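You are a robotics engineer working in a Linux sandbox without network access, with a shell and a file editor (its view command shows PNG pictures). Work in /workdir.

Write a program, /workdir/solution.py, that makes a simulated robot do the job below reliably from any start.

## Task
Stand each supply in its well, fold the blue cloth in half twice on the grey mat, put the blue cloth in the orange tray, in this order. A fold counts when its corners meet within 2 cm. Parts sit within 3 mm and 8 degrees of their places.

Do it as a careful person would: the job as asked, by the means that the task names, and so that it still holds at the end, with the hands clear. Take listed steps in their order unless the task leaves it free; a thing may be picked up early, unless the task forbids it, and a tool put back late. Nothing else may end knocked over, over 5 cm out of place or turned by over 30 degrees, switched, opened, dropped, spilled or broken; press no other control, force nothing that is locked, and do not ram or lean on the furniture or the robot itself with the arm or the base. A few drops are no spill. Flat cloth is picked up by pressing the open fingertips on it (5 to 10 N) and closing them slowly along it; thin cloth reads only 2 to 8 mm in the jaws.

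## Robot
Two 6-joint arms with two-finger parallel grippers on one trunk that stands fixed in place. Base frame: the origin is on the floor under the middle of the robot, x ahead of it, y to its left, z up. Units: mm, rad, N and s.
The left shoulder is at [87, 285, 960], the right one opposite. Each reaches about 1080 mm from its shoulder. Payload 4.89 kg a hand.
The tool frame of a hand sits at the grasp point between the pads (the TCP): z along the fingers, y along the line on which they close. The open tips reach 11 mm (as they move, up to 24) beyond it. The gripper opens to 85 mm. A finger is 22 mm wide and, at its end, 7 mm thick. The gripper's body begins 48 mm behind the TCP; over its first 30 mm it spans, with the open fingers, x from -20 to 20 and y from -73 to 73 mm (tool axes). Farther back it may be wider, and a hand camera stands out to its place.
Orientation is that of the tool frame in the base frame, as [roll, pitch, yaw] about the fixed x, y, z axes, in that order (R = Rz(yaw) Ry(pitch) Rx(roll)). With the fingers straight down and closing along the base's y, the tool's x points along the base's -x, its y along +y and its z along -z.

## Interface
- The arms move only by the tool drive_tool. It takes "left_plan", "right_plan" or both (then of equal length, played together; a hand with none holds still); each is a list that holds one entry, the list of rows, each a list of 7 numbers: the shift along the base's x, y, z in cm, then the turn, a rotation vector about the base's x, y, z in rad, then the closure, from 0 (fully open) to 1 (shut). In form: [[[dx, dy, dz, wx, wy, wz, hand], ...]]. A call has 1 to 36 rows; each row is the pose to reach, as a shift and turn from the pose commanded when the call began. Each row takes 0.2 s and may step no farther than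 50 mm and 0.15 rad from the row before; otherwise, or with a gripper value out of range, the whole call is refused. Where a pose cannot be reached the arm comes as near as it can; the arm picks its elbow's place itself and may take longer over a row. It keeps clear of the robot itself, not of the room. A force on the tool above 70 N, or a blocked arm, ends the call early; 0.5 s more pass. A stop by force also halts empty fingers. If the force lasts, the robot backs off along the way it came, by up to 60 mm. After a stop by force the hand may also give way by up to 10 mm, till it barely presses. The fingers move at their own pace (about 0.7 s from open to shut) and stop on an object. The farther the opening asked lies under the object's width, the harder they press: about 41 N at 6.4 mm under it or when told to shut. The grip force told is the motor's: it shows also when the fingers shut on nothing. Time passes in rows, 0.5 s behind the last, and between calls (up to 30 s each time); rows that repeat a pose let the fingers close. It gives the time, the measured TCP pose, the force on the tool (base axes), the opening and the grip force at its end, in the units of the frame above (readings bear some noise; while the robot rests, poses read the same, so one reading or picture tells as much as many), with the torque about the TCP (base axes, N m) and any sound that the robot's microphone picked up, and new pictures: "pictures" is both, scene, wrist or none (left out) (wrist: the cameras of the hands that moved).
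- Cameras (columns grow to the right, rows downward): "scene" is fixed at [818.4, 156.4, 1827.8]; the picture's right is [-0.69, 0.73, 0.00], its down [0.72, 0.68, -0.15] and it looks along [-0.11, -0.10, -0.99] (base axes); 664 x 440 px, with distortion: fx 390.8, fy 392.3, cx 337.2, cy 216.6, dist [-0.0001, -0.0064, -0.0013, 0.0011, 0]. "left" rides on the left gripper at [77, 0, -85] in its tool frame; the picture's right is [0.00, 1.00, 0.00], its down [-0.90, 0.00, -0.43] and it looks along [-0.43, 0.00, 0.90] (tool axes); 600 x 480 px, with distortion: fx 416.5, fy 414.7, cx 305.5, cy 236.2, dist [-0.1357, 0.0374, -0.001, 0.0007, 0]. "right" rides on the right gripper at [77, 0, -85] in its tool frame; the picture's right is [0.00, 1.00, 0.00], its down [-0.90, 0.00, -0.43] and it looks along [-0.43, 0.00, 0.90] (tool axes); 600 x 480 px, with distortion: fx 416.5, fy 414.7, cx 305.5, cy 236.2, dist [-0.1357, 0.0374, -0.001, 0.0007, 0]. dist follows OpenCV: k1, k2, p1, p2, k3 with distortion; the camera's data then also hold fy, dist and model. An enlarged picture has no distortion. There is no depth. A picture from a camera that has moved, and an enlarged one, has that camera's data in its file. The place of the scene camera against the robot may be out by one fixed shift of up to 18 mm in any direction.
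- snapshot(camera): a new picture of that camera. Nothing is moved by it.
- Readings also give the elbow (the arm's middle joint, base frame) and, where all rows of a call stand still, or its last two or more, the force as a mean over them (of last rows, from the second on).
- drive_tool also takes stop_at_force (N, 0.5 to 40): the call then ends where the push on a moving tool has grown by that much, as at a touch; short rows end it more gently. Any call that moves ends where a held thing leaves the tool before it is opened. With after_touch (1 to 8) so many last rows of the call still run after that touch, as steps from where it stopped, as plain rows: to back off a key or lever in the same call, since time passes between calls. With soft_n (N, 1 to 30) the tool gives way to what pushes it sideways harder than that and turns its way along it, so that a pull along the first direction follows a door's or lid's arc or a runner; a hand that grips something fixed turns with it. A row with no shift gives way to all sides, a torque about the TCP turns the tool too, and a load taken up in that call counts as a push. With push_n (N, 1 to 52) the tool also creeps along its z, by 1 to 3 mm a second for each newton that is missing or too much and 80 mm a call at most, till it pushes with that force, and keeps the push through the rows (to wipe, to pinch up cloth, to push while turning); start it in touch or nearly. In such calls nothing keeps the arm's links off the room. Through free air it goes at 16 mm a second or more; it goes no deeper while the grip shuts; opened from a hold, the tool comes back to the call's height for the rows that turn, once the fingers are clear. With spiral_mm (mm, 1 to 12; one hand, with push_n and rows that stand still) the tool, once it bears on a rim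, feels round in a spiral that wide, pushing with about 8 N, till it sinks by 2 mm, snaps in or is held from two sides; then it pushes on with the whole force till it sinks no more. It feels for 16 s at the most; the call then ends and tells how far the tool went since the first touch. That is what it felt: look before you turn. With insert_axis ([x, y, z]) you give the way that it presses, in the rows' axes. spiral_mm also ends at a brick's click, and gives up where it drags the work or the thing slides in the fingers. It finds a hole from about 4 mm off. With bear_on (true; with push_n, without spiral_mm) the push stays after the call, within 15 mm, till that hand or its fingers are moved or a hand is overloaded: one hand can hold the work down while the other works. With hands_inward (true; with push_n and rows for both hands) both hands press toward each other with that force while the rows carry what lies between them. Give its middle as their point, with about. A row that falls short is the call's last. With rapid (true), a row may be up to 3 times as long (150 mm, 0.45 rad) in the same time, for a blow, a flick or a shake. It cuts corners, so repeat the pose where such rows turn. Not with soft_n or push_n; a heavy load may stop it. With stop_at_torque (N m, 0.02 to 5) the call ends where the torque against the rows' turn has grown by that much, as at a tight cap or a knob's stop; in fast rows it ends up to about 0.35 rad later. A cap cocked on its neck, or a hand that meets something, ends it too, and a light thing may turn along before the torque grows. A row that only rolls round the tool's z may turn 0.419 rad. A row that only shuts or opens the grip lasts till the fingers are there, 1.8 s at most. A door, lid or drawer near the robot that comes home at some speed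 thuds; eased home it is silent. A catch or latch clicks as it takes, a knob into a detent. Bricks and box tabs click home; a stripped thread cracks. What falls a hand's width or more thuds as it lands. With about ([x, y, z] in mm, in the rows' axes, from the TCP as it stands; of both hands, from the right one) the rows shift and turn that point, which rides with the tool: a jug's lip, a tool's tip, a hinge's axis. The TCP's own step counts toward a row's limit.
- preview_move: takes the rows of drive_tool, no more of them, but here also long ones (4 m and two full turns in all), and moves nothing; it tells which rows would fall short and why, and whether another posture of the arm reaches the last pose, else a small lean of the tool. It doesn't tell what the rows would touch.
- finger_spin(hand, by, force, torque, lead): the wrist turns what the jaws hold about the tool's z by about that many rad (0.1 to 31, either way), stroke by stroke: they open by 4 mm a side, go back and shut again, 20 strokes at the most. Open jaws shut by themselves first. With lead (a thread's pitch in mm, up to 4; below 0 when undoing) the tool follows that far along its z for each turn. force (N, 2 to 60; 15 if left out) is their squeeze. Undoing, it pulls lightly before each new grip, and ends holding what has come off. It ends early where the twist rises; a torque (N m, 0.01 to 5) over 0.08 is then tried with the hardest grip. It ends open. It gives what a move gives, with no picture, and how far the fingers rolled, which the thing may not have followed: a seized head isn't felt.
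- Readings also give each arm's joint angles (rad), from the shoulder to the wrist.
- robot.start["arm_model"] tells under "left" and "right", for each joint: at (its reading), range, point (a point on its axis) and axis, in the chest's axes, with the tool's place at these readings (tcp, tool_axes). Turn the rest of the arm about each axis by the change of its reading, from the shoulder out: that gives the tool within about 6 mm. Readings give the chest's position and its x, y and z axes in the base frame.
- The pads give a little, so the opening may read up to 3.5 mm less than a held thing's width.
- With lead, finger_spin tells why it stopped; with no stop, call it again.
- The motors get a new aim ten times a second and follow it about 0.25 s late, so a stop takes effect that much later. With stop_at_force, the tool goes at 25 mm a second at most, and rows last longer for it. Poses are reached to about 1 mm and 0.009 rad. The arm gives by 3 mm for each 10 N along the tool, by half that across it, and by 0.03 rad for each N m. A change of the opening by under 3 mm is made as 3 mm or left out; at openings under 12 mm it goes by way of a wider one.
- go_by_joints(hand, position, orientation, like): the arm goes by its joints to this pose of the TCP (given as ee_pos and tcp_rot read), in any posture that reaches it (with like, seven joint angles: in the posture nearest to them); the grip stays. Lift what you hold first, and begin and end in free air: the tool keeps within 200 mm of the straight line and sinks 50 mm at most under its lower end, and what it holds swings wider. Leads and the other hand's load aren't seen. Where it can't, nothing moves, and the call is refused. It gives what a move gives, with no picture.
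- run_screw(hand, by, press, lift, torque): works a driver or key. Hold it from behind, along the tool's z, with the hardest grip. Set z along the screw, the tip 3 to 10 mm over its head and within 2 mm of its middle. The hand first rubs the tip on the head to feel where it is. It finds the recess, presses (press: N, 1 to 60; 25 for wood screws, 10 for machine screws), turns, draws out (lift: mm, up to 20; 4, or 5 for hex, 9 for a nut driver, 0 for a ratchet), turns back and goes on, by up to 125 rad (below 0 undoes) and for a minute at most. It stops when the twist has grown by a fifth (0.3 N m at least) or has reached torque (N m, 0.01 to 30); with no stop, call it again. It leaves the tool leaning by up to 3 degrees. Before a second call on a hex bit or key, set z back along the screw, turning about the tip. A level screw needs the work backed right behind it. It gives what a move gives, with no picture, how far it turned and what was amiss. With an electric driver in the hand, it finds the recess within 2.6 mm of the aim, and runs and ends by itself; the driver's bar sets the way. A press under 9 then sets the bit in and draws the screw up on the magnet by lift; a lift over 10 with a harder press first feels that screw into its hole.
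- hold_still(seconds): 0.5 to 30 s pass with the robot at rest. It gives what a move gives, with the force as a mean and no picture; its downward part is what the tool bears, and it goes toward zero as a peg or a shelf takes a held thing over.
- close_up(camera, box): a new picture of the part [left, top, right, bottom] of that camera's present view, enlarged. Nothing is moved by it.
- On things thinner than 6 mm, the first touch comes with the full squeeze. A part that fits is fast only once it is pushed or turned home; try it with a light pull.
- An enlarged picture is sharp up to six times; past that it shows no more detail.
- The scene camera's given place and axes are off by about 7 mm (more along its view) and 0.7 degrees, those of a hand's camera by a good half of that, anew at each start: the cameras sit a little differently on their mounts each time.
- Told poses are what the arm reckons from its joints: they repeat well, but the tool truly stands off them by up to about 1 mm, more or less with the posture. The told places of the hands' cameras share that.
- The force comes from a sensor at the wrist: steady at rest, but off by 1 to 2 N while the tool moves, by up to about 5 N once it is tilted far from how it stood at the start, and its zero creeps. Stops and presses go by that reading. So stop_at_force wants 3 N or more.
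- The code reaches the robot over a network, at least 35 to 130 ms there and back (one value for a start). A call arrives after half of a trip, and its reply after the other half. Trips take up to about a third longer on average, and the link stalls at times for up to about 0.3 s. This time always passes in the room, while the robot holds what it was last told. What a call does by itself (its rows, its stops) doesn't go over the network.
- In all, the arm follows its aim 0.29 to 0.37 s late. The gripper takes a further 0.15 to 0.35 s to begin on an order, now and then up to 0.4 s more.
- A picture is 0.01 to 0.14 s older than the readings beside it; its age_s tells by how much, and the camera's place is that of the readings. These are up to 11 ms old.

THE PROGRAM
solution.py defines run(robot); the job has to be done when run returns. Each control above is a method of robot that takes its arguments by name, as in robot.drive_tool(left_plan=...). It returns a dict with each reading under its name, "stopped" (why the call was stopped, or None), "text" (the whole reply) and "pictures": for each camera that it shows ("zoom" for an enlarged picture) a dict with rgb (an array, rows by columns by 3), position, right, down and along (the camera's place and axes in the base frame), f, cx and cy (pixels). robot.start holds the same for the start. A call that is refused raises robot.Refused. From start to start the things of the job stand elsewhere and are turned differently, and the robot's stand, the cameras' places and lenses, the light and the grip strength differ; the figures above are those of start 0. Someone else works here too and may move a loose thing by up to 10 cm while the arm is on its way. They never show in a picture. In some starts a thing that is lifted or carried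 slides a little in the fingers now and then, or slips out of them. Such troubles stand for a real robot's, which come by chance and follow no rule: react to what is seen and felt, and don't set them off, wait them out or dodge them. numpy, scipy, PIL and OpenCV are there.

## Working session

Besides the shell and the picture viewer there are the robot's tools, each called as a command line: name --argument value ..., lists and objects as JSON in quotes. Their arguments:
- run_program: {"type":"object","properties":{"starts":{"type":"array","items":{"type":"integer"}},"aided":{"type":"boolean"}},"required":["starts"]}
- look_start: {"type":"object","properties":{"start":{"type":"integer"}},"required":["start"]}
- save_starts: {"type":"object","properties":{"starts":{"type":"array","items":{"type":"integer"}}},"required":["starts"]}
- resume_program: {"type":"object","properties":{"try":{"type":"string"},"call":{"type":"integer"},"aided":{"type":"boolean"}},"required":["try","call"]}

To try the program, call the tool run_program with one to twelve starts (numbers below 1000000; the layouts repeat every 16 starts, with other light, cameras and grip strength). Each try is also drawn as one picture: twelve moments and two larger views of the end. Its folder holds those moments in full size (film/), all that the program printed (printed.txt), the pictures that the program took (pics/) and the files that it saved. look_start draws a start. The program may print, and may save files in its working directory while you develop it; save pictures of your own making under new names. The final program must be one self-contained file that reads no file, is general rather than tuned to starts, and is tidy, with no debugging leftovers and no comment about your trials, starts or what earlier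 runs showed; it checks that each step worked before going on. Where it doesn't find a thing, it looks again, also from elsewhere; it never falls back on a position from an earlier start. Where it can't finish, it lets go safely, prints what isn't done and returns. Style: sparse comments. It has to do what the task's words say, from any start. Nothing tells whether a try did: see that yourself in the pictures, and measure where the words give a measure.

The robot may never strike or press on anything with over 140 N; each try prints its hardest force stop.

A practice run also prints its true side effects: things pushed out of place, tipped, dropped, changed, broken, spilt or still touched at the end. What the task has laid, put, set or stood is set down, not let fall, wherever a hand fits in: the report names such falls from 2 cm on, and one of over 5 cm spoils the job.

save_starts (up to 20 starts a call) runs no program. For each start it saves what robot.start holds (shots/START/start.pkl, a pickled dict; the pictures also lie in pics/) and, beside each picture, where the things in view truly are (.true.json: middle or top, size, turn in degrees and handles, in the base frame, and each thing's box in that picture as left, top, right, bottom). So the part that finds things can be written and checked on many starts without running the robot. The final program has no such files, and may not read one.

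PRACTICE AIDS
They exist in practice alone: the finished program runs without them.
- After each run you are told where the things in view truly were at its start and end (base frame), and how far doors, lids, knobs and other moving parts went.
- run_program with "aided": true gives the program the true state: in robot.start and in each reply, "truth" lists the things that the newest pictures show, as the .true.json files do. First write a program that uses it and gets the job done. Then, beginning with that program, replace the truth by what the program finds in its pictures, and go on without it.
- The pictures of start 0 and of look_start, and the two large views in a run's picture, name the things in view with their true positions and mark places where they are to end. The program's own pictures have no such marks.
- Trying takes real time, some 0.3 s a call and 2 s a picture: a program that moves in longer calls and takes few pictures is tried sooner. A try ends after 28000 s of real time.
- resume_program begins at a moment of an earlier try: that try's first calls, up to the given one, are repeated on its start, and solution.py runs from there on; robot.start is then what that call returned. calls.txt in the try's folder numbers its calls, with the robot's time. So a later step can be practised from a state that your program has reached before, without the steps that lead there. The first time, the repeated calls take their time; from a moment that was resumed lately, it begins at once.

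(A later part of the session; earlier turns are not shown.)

View /workdir/start0/pics/000_scene.png

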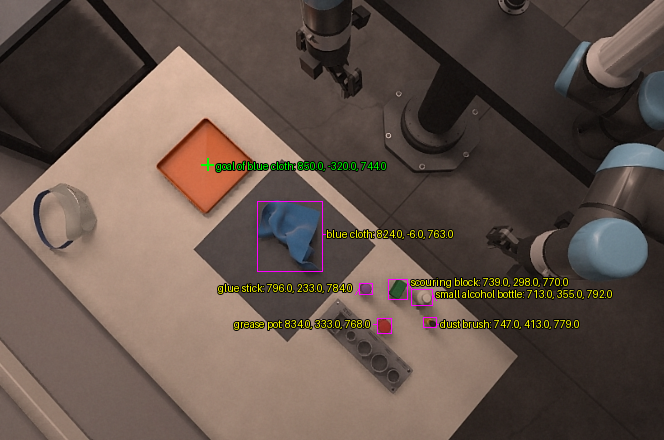

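run_program --starts '[143,144,145,146,147,276,159,160,161,162,163,292]'

```text
start 143: the program ran to its end; ended at 569 s after 250 calls; force stops 0; side effects: none; picture: runs/059_start143/film.png
truly, at the start (base frame, mm): glue stick middle [806.0, 561.0, 784.0], turned 32.0 degrees; small alcohol bottle middle [760.0, 321.0, 792.0], turned 116.0 degrees; grease pot middle [662.0, 326.0, 768.0], turned -140.0 degrees; dust brush middle [734.0, 387.0, 779.0], turned -81.0 degrees; scouring block middle [724.0, 594.0, 770.0], turned 3.0 degrees; blue cloth middle [800.0, 70.0, 760.0], its own corners [[870.0, 169.0, 743.0], [819.0, 89.0, 743.0], [870.0, -8.0, 743.0], [696.0, 70.0, 743.0]], 34% lying open; grey mat top [815.0, 50.0, 742.0], turned -90.0 degrees; care tray top [800.0, -270.0, 744.0], turned -90.0 degrees; orange tray middle [800.0, -270.0, 751.0], turned -90.0 degrees
truly, at the end (base frame, mm): glue stick middle [860.0, 484.0, 792.0], turned 32.0 degrees; small alcohol bottle middle [859.0, 436.0, 800.0], turned 71.0 degrees; grease pot middle [860.0, 384.0, 776.0], turned 161.0 degrees; dust brush middle [860.0, 337.0, 787.0], turned -79.0 degrees; scouring block middle [859.0, 291.0, 778.0], turned -90.0 degrees; blue cloth middle [794.0, -266.0, 748.0], its own corners [[744.0, -332.0, 745.0], [741.0, -325.0, 754.0], [738.0, -333.0, 749.0], [740.0, -329.0, 747.0]], 27% lying open; grey mat top [815.0, 50.0, 742.0], turned -90.0 degrees; care tray top [800.0, -270.0, 744.0], turned -90.0 degrees
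Done: the supplies stand in their wells and the cloth lies folded in the tray.

start 144: the program ran to its end; ended at 611 s after 277 calls; force stops 0; side effects: none; picture: runs/059_start144/film.png
truly, at the start (base frame, mm): glue stick middle [796.0, 234.0, 784.0], turned -140.0 degrees; small alcohol bottle middle [713.0, 355.0, 792.0], turned -173.0 degrees; grease pot middle [833.0, 334.0, 768.0], turned -11.0 degrees; dust brush middle [746.0, 413.0, 779.0], turned -75.0 degrees; scouring block middle [739.0, 298.0, 770.0], turned -80.0 degrees; blue cloth middle [824.0, -5.0, 763.0], its own corners [[841.0, 119.0, 757.0], [834.0, 21.0, 743.0], [895.0, -69.0, 765.0], [726.0, 5.0, 743.0]], 31% lying open; grey mat top [865.0, 0.0, 742.0], turned -90.0 degrees; care tray top [850.0, -320.0, 744.0], turned -90.0 degrees
truly, at the end (base frame, mm): glue stick middle [909.0, 434.0, 792.0], turned -140.0 degrees; small alcohol bottle middle [910.0, 387.0, 800.0], turned -114.0 degrees; grease pot middle [909.0, 334.0, 776.0], turned -10.0 degrees; dust brush middle [909.0, 287.0, 787.0], turned -150.0 degrees; scouring block middle [909.0, 242.0, 778.0], turned -90.0 degrees; blue cloth middle [850.0, -323.0, 748.0], its own corners [[790.0, -381.0, 750.0], [790.0, -382.0, 745.0], [788.0, -382.0, 747.0], [787.0, -380.0, 749.0]], 27% lying open; grey mat top [865.0, 0.0, 742.0], turned -90.0 degrees; care tray top [850.0, -320.0, 744.0], turned -90.0 degrees
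Done: the supplies stand in their wells and the cloth lies folded in the tray.

start 145: the program ran to its end; ended at 665 s after 283 calls; force stops 0; side effects: none; picture: runs/059_start145/film.png
truly, at the start (base frame, mm): glue stick middle [794.0, 115.0, 784.0], turned 122.0 degrees; small alcohol bottle middle [672.0, 215.0, 792.0], turned 138.0 degrees; grease pot middle [664.0, 287.0, 768.0], turned -35.0 degrees; dust brush middle [751.0, 188.0, 779.0], turned -66.0 degrees; scouring block middle [697.0, 140.0, 770.0], turned 72.0 degrees; blue cloth middle [818.0, -71.0, 761.0], its own corners [[837.0, 34.0, 743.0], [848.0, -62.0, 743.0], [885.0, -140.0, 743.0], [724.0, -72.0, 743.0]], 30% lying open; grey mat top [815.0, -100.0, 742.0], turned -90.0 degrees; care tray top [800.0, -420.0, 744.0], turned -90.0 degrees; orange tray middle [800.0, -420.0, 751.0], turned -90.0 degrees
truly, at the end (base frame, mm): glue stick middle [860.0, 335.0, 792.0], turned 122.0 degrees; small alcohol bottle middle [859.0, 287.0, 800.0], turned 93.0 degrees; grease pot middle [860.0, 235.0, 776.0], turned -5.0 degrees; dust brush middle [859.0, 187.0, 787.0], turned -111.0 degrees; scouring block middle [858.0, 141.0, 778.0], turned 90.0 degrees; blue cloth middle [801.0, -425.0, 748.0], its own corners [[742.0, -360.0, 749.0], [739.0, -370.0, 757.0], [739.0, -364.0, 745.0], [744.0, -364.0, 747.0]], 27% lying open; grey mat top [815.0, -100.0, 742.0], turned -90.0 degrees; care tray top [800.0, -420.0, 744.0], turned -90.0 degrees; orange tray middle [800.0, -420.0, 751.0], turned -90.0 degrees
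Done: the supplies stand in their wells and the cloth lies folded in the tray.

start 146: the program ran to its end; ended at 716 s after 307 calls; force stops 0; side effects: none; picture: runs/059_start146/film.png
truly, at the start (base frame, mm): glue stick middle [742.0, 267.0, 784.0], turned -133.0 degrees; small alcohol bottle middle [747.0, 171.0, 792.0], turned 13.0 degrees; grease pot middle [691.0, 213.0, 768.0], turned 10.0 degrees; dust brush middle [749.0, 341.0, 779.0], turned -82.0 degrees; scouring block middle [667.0, 461.0, 770.0], turned -125.0 degrees; blue cloth middle [765.0, -79.0, 760.0], its own corners [[751.0, 22.0, 743.0], [792.0, -55.0, 743.0], [854.0, -129.0, 743.0], [676.0, -105.0, 743.0]], 30% lying open; grey mat top [815.0, -50.0, 742.0], turned -90.0 degrees; care tray top [800.0, -370.0, 744.0], turned -90.0 degrees; orange tray middle [800.0, -370.0, 751.0], turned -90.0 degrees
truly, at the end (base frame, mm): glue stick middle [859.0, 384.0, 792.0], turned 152.0 degrees; small alcohol bottle middle [860.0, 336.0, 800.0], turned 13.0 degrees; grease pot middle [859.0, 284.0, 776.0], turned -47.0 degrees; dust brush middle [859.0, 238.0, 787.0], turned -67.0 degrees; scouring block middle [859.0, 192.0, 778.0], turned -90.0 degrees; blue cloth middle [800.0, -360.0, 749.0], its own corners [[744.0, -421.0, 747.0], [740.0, -422.0, 745.0], [741.0, -418.0, 752.0], [749.0, -427.0, 754.0]], 27% lying open; grey mat top [815.0, -50.0, 742.0], turned -90.0 degrees; care tray top [800.0, -370.0, 744.0], turned -90.0 degrees; orange tray middle [800.0, -370.0, 751.0], turned -90.0 degrees
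Done: the supplies stand in their wells and the cloth lies folded in the tray.

start 147: the program ran to its end; ended at 849 s after 390 calls; force stops 0; side effects: none; picture: runs/059_start147/film.png
truly, at the start (base frame, mm): glue stick middle [828.0, 563.0, 784.0], turned 91.0 degrees; small alcohol bottle middle [681.0, 275.0, 792.0], turned -94.0 degrees; grease pot middle [685.0, 467.0, 768.0], turned -75.0 degrees; dust brush middle [654.0, 393.0, 779.0], turned -100.0 degrees; scouring block middle [707.0, 333.0, 770.0], turned 101.0 degrees; blue cloth middle [755.0, 26.0, 760.0], its own corners [[741.0, 140.0, 744.0], [780.0, 48.0, 743.0], [845.0, -38.0, 743.0], [661.0, 13.0, 743.0]], 30% lying open; grey mat top [815.0, 50.0, 742.0], turned -90.0 degrees; care tray top [800.0, -270.0, 744.0], turned -90.0 degrees; orange tray middle [800.0, -270.0, 751.0], turned -90.0 degrees
truly, at the end (base frame, mm): glue stick middle [860.0, 485.0, 792.0], turned 91.0 degrees; small alcohol bottle middle [859.0, 437.0, 800.0], turned -155.0 degrees; grease pot middle [859.0, 385.0, 776.0], turned -90.0 degrees; dust brush middle [859.0, 337.0, 787.0], turned -175.0 degrees; scouring block middle [859.0, 292.0, 778.0], turned 90.0 degrees; blue cloth middle [790.0, -260.0, 749.0], its own corners [[738.0, -330.0, 749.0], [740.0, -323.0, 747.0], [742.0, -328.0, 747.0], [737.0, -322.0, 750.0]], 27% lying open; grey mat top [815.0, 50.0, 742.0], turned -90.0 degrees; care tray top [800.0, -270.0, 744.0], turned -90.0 degrees
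Done: the supplies stand in their wells and the cloth lies folded in the tray.

start 276: the program ran to its end; ended at 729 s after 281 calls; force stops 0; side effects: none; picture: runs/059_start276/film.png
truly, at the start (base frame, mm): glue stick middle [947.0, -231.0, 784.0], turned -8.0 degrees; small alcohol bottle middle [741.0, -318.0, 792.0], turned -26.0 degrees; grease pot middle [693.0, -275.0, 768.0], turned 82.0 degrees; dust brush middle [826.0, -261.0, 779.0], turned -168.0 degrees; scouring block middle [874.0, -82.0, 770.0], turned -144.0 degrees; blue cloth middle [601.0, -594.0, 759.0], its own corners [[692.0, -513.0, 743.0], [635.0, -599.0, 743.0], [606.0, -702.0, 746.0], [533.0, -524.0, 743.0]], 33% lying open; grey mat top [576.0, -576.0, 742.0], turned -135.0 degrees; care tray top [339.0, -792.0, 744.0], turned -135.0 degrees; orange tray middle [339.0, -792.0, 751.0], turned -135.0 degrees
truly, at the end (base frame, mm): glue stick middle [915.0, -301.0, 792.0], turned -114.0 degrees; small alcohol bottle middle [882.0, -334.0, 800.0], turned -26.0 degrees; grease pot middle [845.0, -371.0, 776.0], turned 108.0 degrees; dust brush middle [812.0, -404.0, 787.0], turned -169.0 degrees; scouring block middle [779.0, -436.0, 778.0], turned -134.0 degrees; blue cloth middle [335.0, -791.0, 749.0], its own corners [[339.0, -707.0, 745.0], [337.0, -710.0, 747.0], [343.0, -704.0, 750.0], [335.0, -707.0, 753.0]], 27% lying open; grey mat top [576.0, -576.0, 742.0], turned -135.0 degrees; care tray top [339.0, -792.0, 744.0], turned -135.0 degrees
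Done: the supplies stand in their wells and the cloth lies folded in the tray.

start 159: the program ran to its end; ended at 634 s after 278 calls; force stops 0; side effects: none; picture: runs/059_start159/film.png
truly, at the start (base frame, mm): glue stick middle [806.0, 561.0, 784.0], turned 32.0 degrees; small alcohol bottle middle [760.0, 321.0, 792.0], turned 116.0 degrees; grease pot middle [662.0, 326.0, 768.0], turned -140.0 degrees; dust brush middle [734.0, 387.0, 779.0], turned -81.0 degrees; scouring block middle [724.0, 594.0, 770.0], turned 3.0 degrees; blue cloth middle [800.0, 70.0, 760.0], its own corners [[870.0, 169.0, 743.0], [819.0, 89.0, 743.0], [870.0, -8.0, 743.0], [696.0, 70.0, 743.0]], 34% lying open; grey mat top [815.0, 50.0, 742.0], turned -90.0 degrees; care tray top [800.0, -270.0, 744.0], turned -90.0 degrees
truly, at the end (base frame, mm): glue stick middle [860.0, 484.0, 792.0], turned 32.0 degrees; small alcohol bottle middle [859.0, 437.0, 800.0], turned 56.0 degrees; grease pot middle [859.0, 384.0, 776.0], turned 161.0 degrees; dust brush middle [859.0, 337.0, 787.0], turned -81.0 degrees; scouring block middle [859.0, 291.0, 778.0], turned -90.0 degrees; blue cloth middle [797.0, -268.0, 749.0], its own corners [[739.0, -209.0, 750.0], [737.0, -222.0, 754.0], [731.0, -209.0, 745.0], [739.0, -207.0, 749.0]], 27% lying open; grey mat top [815.0, 50.0, 742.0], turned -90.0 degrees; care tray top [800.0, -270.0, 744.0], turned -90.0 degrees
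Done: the supplies stand in their wells and the cloth lies folded in the tray.

start 160: the program ran to its end; ended at 920 s after 370 calls; force stops 0; side effects: none; picture: runs/059_start160/film.png
truly, at the start (base frame, mm): glue stick middle [796.0, 233.0, 784.0], turned -140.0 degrees; small alcohol bottle middle [713.0, 355.0, 792.0], turned -173.0 degrees; grease pot middle [834.0, 333.0, 768.0], turned -11.0 degrees; dust brush middle [747.0, 413.0, 779.0], turned -75.0 degrees; scouring block middle [739.0, 298.0, 770.0], turned -80.0 degrees; blue cloth middle [824.0, -6.0, 763.0], its own corners [[841.0, 119.0, 757.0], [834.0, 20.0, 743.0], [895.0, -69.0, 765.0], [726.0, 4.0, 743.0]], 31% lying open; grey mat top [865.0, 0.0, 742.0], turned -90.0 degrees; care tray top [850.0, -320.0, 744.0], turned -90.0 degrees; orange tray middle [850.0, -320.0, 751.0], turned -90.0 degrees
truly, at the end (base frame, mm): glue stick middle [910.0, 435.0, 792.0], turned -135.0 degrees; small alcohol bottle middle [910.0, 386.0, 800.0], turned 143.0 degrees; grease pot middle [910.0, 334.0, 776.0], turned -11.0 degrees; dust brush middle [910.0, 288.0, 787.0], turned -14.0 degrees; scouring block middle [909.0, 241.0, 778.0], turned -90.0 degrees; blue cloth middle [860.0, -318.0, 749.0], its own corners [[794.0, -262.0, 752.0], [793.0, -264.0, 745.0], [805.0, -257.0, 747.0], [809.0, -253.0, 745.0]], 27% lying open; grey mat top [865.0, 0.0, 742.0], turned -90.0 degrees; care tray top [850.0, -320.0, 744.0], turned -90.0 degrees
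Done: the supplies stand in their wells and the cloth lies folded in the tray.

start 161: the program ran to its end; ended at 782 s after 331 calls; force stops 0; side effects: none; picture: runs/059_start161/film.png
truly, at the start (base frame, mm): glue stick middle [794.0, 115.0, 784.0], turned 122.0 degrees; small alcohol bottle middle [672.0, 215.0, 792.0], turned 138.0 degrees; grease pot middle [664.0, 287.0, 768.0], turned -35.0 degrees; dust brush middle [751.0, 188.0, 779.0], turned -66.0 degrees; scouring block middle [697.0, 140.0, 770.0], turned 72.0 degrees; blue cloth middle [818.0, -71.0, 761.0], its own corners [[837.0, 34.0, 743.0], [848.0, -62.0, 743.0], [885.0, -140.0, 743.0], [724.0, -72.0, 743.0]], 30% lying open; grey mat top [815.0, -100.0, 742.0], turned -90.0 degrees; care tray top [800.0, -420.0, 744.0], turned -90.0 degrees; orange tray middle [800.0, -420.0, 751.0], turned -90.0 degrees
truly, at the end (base frame, mm): glue stick middle [860.0, 334.0, 792.0], turned 122.0 degrees; small alcohol bottle middle [859.0, 286.0, 800.0], turned 95.0 degrees; grease pot middle [859.0, 234.0, 776.0], turned -6.0 degrees; dust brush middle [859.0, 187.0, 787.0], turned -126.0 degrees; scouring block middle [859.0, 142.0, 778.0], turned 90.0 degrees; blue cloth middle [796.0, -424.0, 748.0], its own corners [[741.0, -362.0, 746.0], [739.0, -361.0, 748.0], [741.0, -356.0, 750.0], [741.0, -359.0, 753.0]], 27% lying open; grey mat top [815.0, -100.0, 742.0], turned -90.0 degrees; care tray top [800.0, -420.0, 744.0], turned -90.0 degrees; orange tray middle [800.0, -420.0, 751.0], turned -90.0 degrees
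Done: the supplies stand in their wells and the cloth lies folded in the tray.

start 162: the program ran to its end; ended at 853 s after 338 calls; force stops 0; side effects: none; picture: runs/059_start162/film.png
truly, at the start (base frame, mm): glue stick middle [742.0, 267.0, 784.0], turned -133.0 degrees; small alcohol bottle middle [747.0, 171.0, 792.0], turned 13.0 degrees; grease pot middle [691.0, 213.0, 768.0], turned 10.0 degrees; dust brush middle [749.0, 341.0, 779.0], turned -82.0 degrees; scouring block middle [667.0, 461.0, 770.0], turned -125.0 degrees; blue cloth middle [765.0, -79.0, 760.0], its own corners [[751.0, 22.0, 743.0], [792.0, -55.0, 743.0], [854.0, -129.0, 743.0], [676.0, -105.0, 743.0]], 30% lying open; grey mat top [815.0, -50.0, 742.0], turned -90.0 degrees; care tray top [800.0, -370.0, 744.0], turned -90.0 degrees; orange tray middle [800.0, -370.0, 751.0], turned -90.0 degrees
truly, at the end (base frame, mm): glue stick middle [859.0, 384.0, 792.0], turned 152.0 degrees; small alcohol bottle middle [860.0, 337.0, 800.0], turned 13.0 degrees; grease pot middle [859.0, 284.0, 776.0], turned -42.0 degrees; dust brush middle [859.0, 237.0, 787.0], turned -53.0 degrees; scouring block middle [859.0, 191.0, 778.0], turned -90.0 degrees; blue cloth middle [801.0, -369.0, 748.0], its own corners [[740.0, -426.0, 752.0], [744.0, -431.0, 748.0], [738.0, -426.0, 747.0], [737.0, -426.0, 745.0]], 27% lying open; grey mat top [815.0, -50.0, 742.0], turned -90.0 degrees; care tray top [800.0, -370.0, 744.0], turned -90.0 degrees; orange tray middle [800.0, -370.0, 751.0], turned -90.0 degrees
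Done: the supplies stand in their wells and the cloth lies folded in the tray.

start 163: the program ran to its end; ended at 768 s after 328 calls; force stops 0; side effects: none; picture: runs/059_start163/film.png
truly, at the start (base frame, mm): glue stick middle [828.0, 563.0, 784.0], turned 91.0 degrees; small alcohol bottle middle [681.0, 275.0, 792.0], turned -94.0 degrees; grease pot middle [685.0, 467.0, 768.0], turned -75.0 degrees; dust brush middle [654.0, 393.0, 779.0], turned -100.0 degrees; scouring block middle [707.0, 333.0, 770.0], turned 101.0 degrees; blue cloth middle [755.0, 26.0, 760.0], its own corners [[741.0, 140.0, 744.0], [780.0, 48.0, 743.0], [845.0, -38.0, 743.0], [661.0, 13.0, 743.0]], 30% lying open; grey mat top [815.0, 50.0, 742.0], turned -90.0 degrees; care tray top [800.0, -270.0, 744.0], turned -90.0 degrees
truly, at the end (base frame, mm): glue stick middle [859.0, 484.0, 792.0], turned 91.0 degrees; small alcohol bottle middle [860.0, 436.0, 800.0], turned -155.0 degrees; grease pot middle [860.0, 384.0, 776.0], turned -90.0 degrees; dust brush middle [859.0, 337.0, 787.0], turned -175.0 degrees; scouring block middle [860.0, 291.0, 778.0], turned 90.0 degrees; blue cloth middle [816.0, -269.0, 749.0], its own corners [[747.0, -327.0, 747.0], [759.0, -331.0, 755.0], [760.0, -330.0, 745.0], [759.0, -330.0, 747.0]], 27% lying open; grey mat top [815.0, 50.0, 742.0], turned -90.0 degrees; care tray top [800.0, -270.0, 744.0], turned -90.0 degrees
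Done: the supplies stand in their wells and the cloth lies folded in the tray.

start 292: the program ran to its end; ended at 877 s after 335 calls; force stops 0; side effects: none; picture: runs/059_start292/film.png
truly, at the start (base frame, mm): glue stick middle [947.0, -231.0, 784.0], turned -8.0 degrees; small alcohol bottle middle [741.0, -318.0, 792.0], turned -26.0 degrees; grease pot middle [693.0, -275.0, 768.0], turned 82.0 degrees; dust brush middle [826.0, -261.0, 779.0], turned -168.0 degrees; scouring block middle [874.0, -82.0, 770.0], turned -144.0 degrees; blue cloth middle [601.0, -594.0, 759.0], its own corners [[692.0, -513.0, 743.0], [635.0, -599.0, 743.0], [606.0, -702.0, 746.0], [533.0, -524.0, 743.0]], 33% lying open; grey mat top [576.0, -576.0, 742.0], turned -135.0 degrees; care tray top [339.0, -792.0, 744.0], turned -135.0 degrees; orange tray middle [339.0, -792.0, 751.0], turned -135.0 degrees
truly, at the end (base frame, mm): glue stick middle [915.0, -299.0, 792.0], turned -8.0 degrees; small alcohol bottle middle [882.0, -333.0, 800.0], turned 3.0 degrees; grease pot middle [845.0, -370.0, 776.0], turned 113.0 degrees; dust brush middle [812.0, -404.0, 787.0], turned -168.0 degrees; scouring block middle [779.0, -436.0, 778.0], turned -135.0 degrees; blue cloth middle [342.0, -786.0, 748.0], its own corners [[345.0, -703.0, 746.0], [349.0, -707.0, 745.0], [341.0, -701.0, 755.0], [340.0, -702.0, 748.0]], 26% lying open; grey mat top [576.0, -576.0, 742.0], turned -135.0 degrees; care tray top [339.0, -792.0, 744.0], turned -135.0 degrees
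Done: the supplies stand in their wells and the cloth lies folded in the tray.
```

```bash
cd /workdir; cmp solution.py final_058.py && echo same; python3 - <<'EOF'
import numpy as np, glob
from scipy.spatial.distance import pdist
from PIL import Image, ImageDraw
C={143:[[744,-332,745],[741,-325,754],[738,-333,749],[740,-329,747]],
144:[[790,-381,750],[790,-382,745],[788,-382,747],[787,-380,749]],
145:[[742,-360,749],[739,-370,757],[739,-364,745],[744,-364,747]],
146:[[744,-421,747],[740,-422,745],[741,-418,752],[749,-427,754]],
147:[[738,-330,749],[740,-323,747],[742,-328,747],[737,-322,750]],
276:[[339,-707,745],[337,-710,747],[343,-704,750],[335,-707,753]],
159:[[739,-209,750],[737,-222,754],[731,-209,745],[739,-207,749]],
160:[[794,-262,752],[793,-264,745],[805,-257,747],[809,-253,745]],
161:[[741,-362,746],[739,-361,748],[741,-356,750],[741,-359,753]],
162:[[740,-426,752],[744,-431,748],[738,-426,747],[737,-426,745]],
163:[[747,-327,747],[759,-331,755],[760,-330,745],[759,-330,747]],
292:[[345,-703,746],[349,-707,745],[341,-701,755],[340,-702,748]]}
for k,c in C.items(): print(k, pdist(c).max().round(1))
m=Image.new('RGB',(6*330,4*264))
for i,s in enumerate(C):
    z=sorted(glob.glob(f'runs/059_start{s}/pics/*_zoom.png'))
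    l=sorted(glob.glob(f'runs/059_start{s}/pics/*_left.png')+glob.glob(f'runs/059_start{s}/pics/*_right.png'))
    for j,f in enumerate((z[-2],l[-1])):
        im=Image.open(f).convert('RGB').resize((330,264)); ImageDraw.Draw(im).text((3,3),f'{s} {f[-13:]}',fill='yellow')
        m.paste(im,((i%3*2+j)*330,i//3*264))
m.save('view/m.png')
EOF
cat runs/05[89]_start*/calls.txt | cut -d' ' -f4- | sort | uniq -c
```

```text
same
143 11.8
144 5.4
145 13.4
146 13.7
147 8.4
276 9.1
159 16.9
160 19.4
161 7.6
162 9.1
163 15.0
292 14.1
   1264 close_up
   5407 drive_tool
    810 snapshot
```

View /workdir/view/m.png

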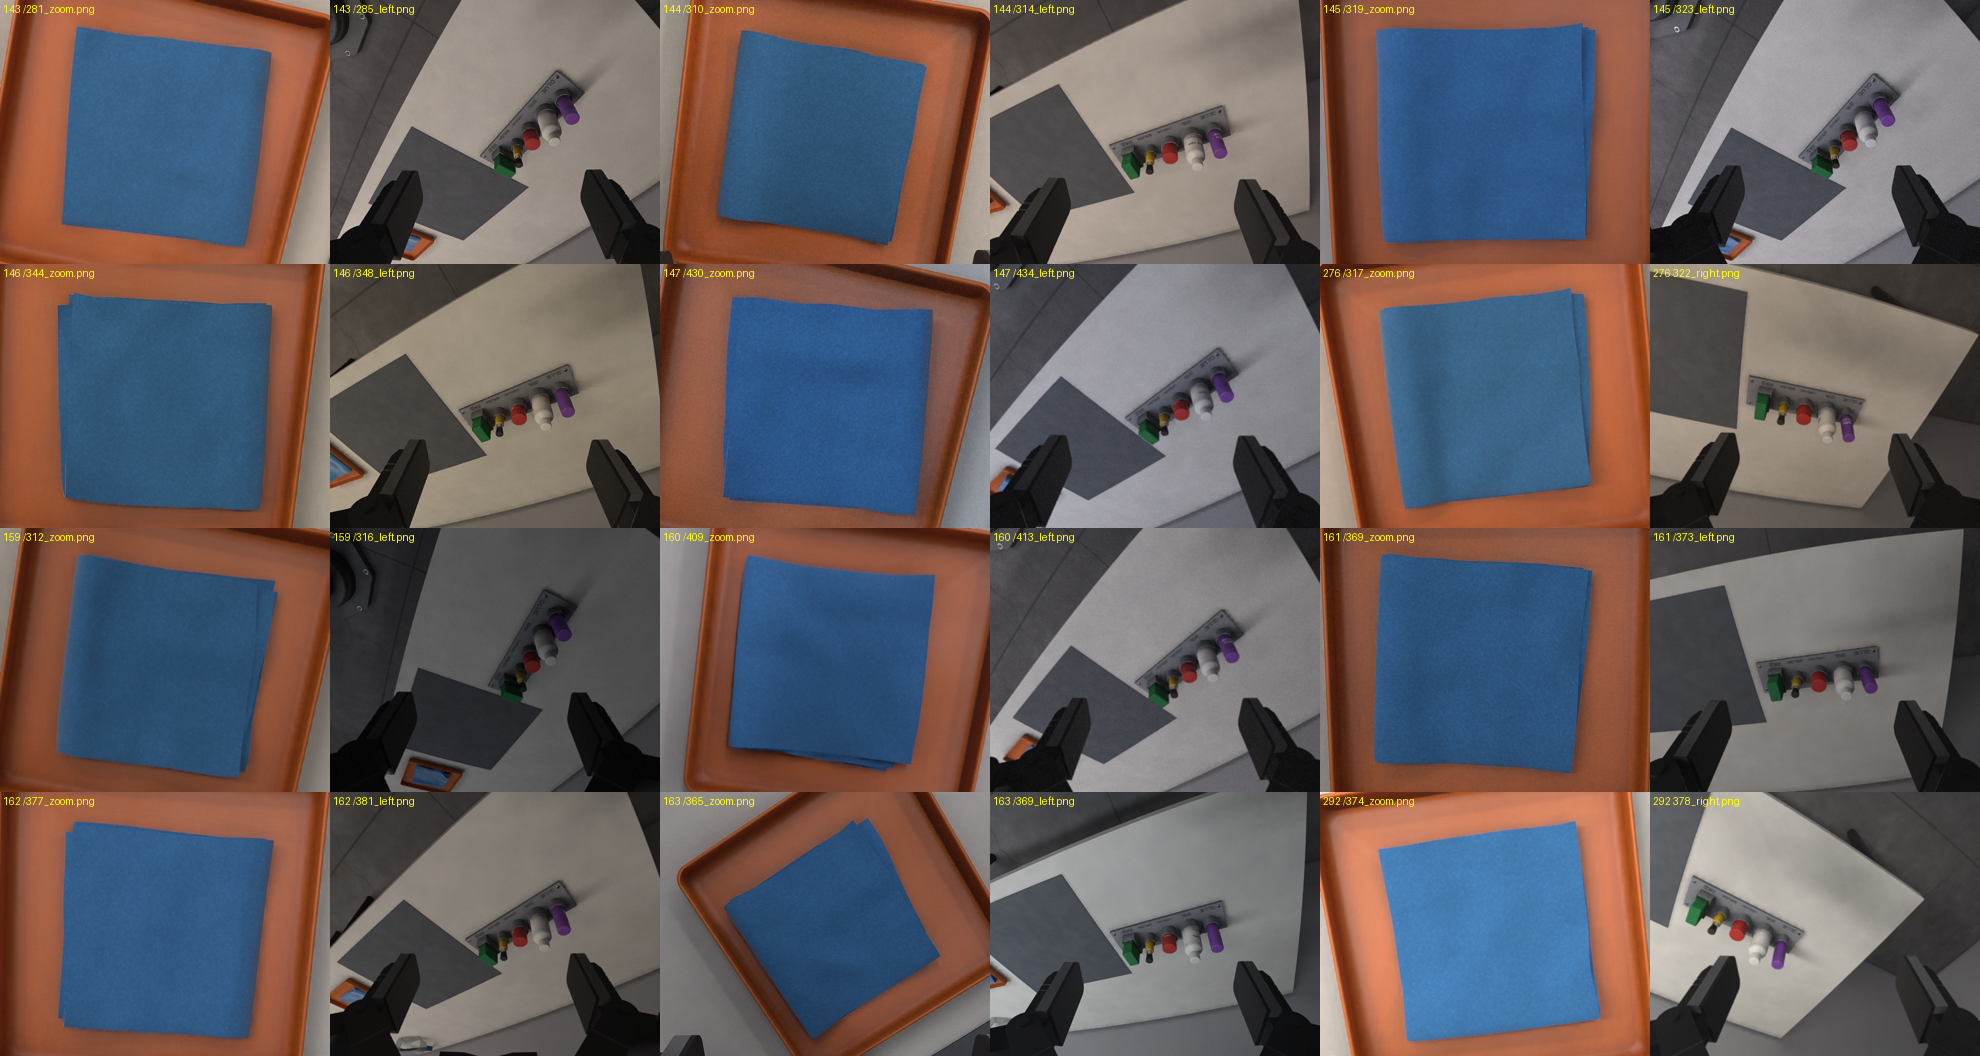

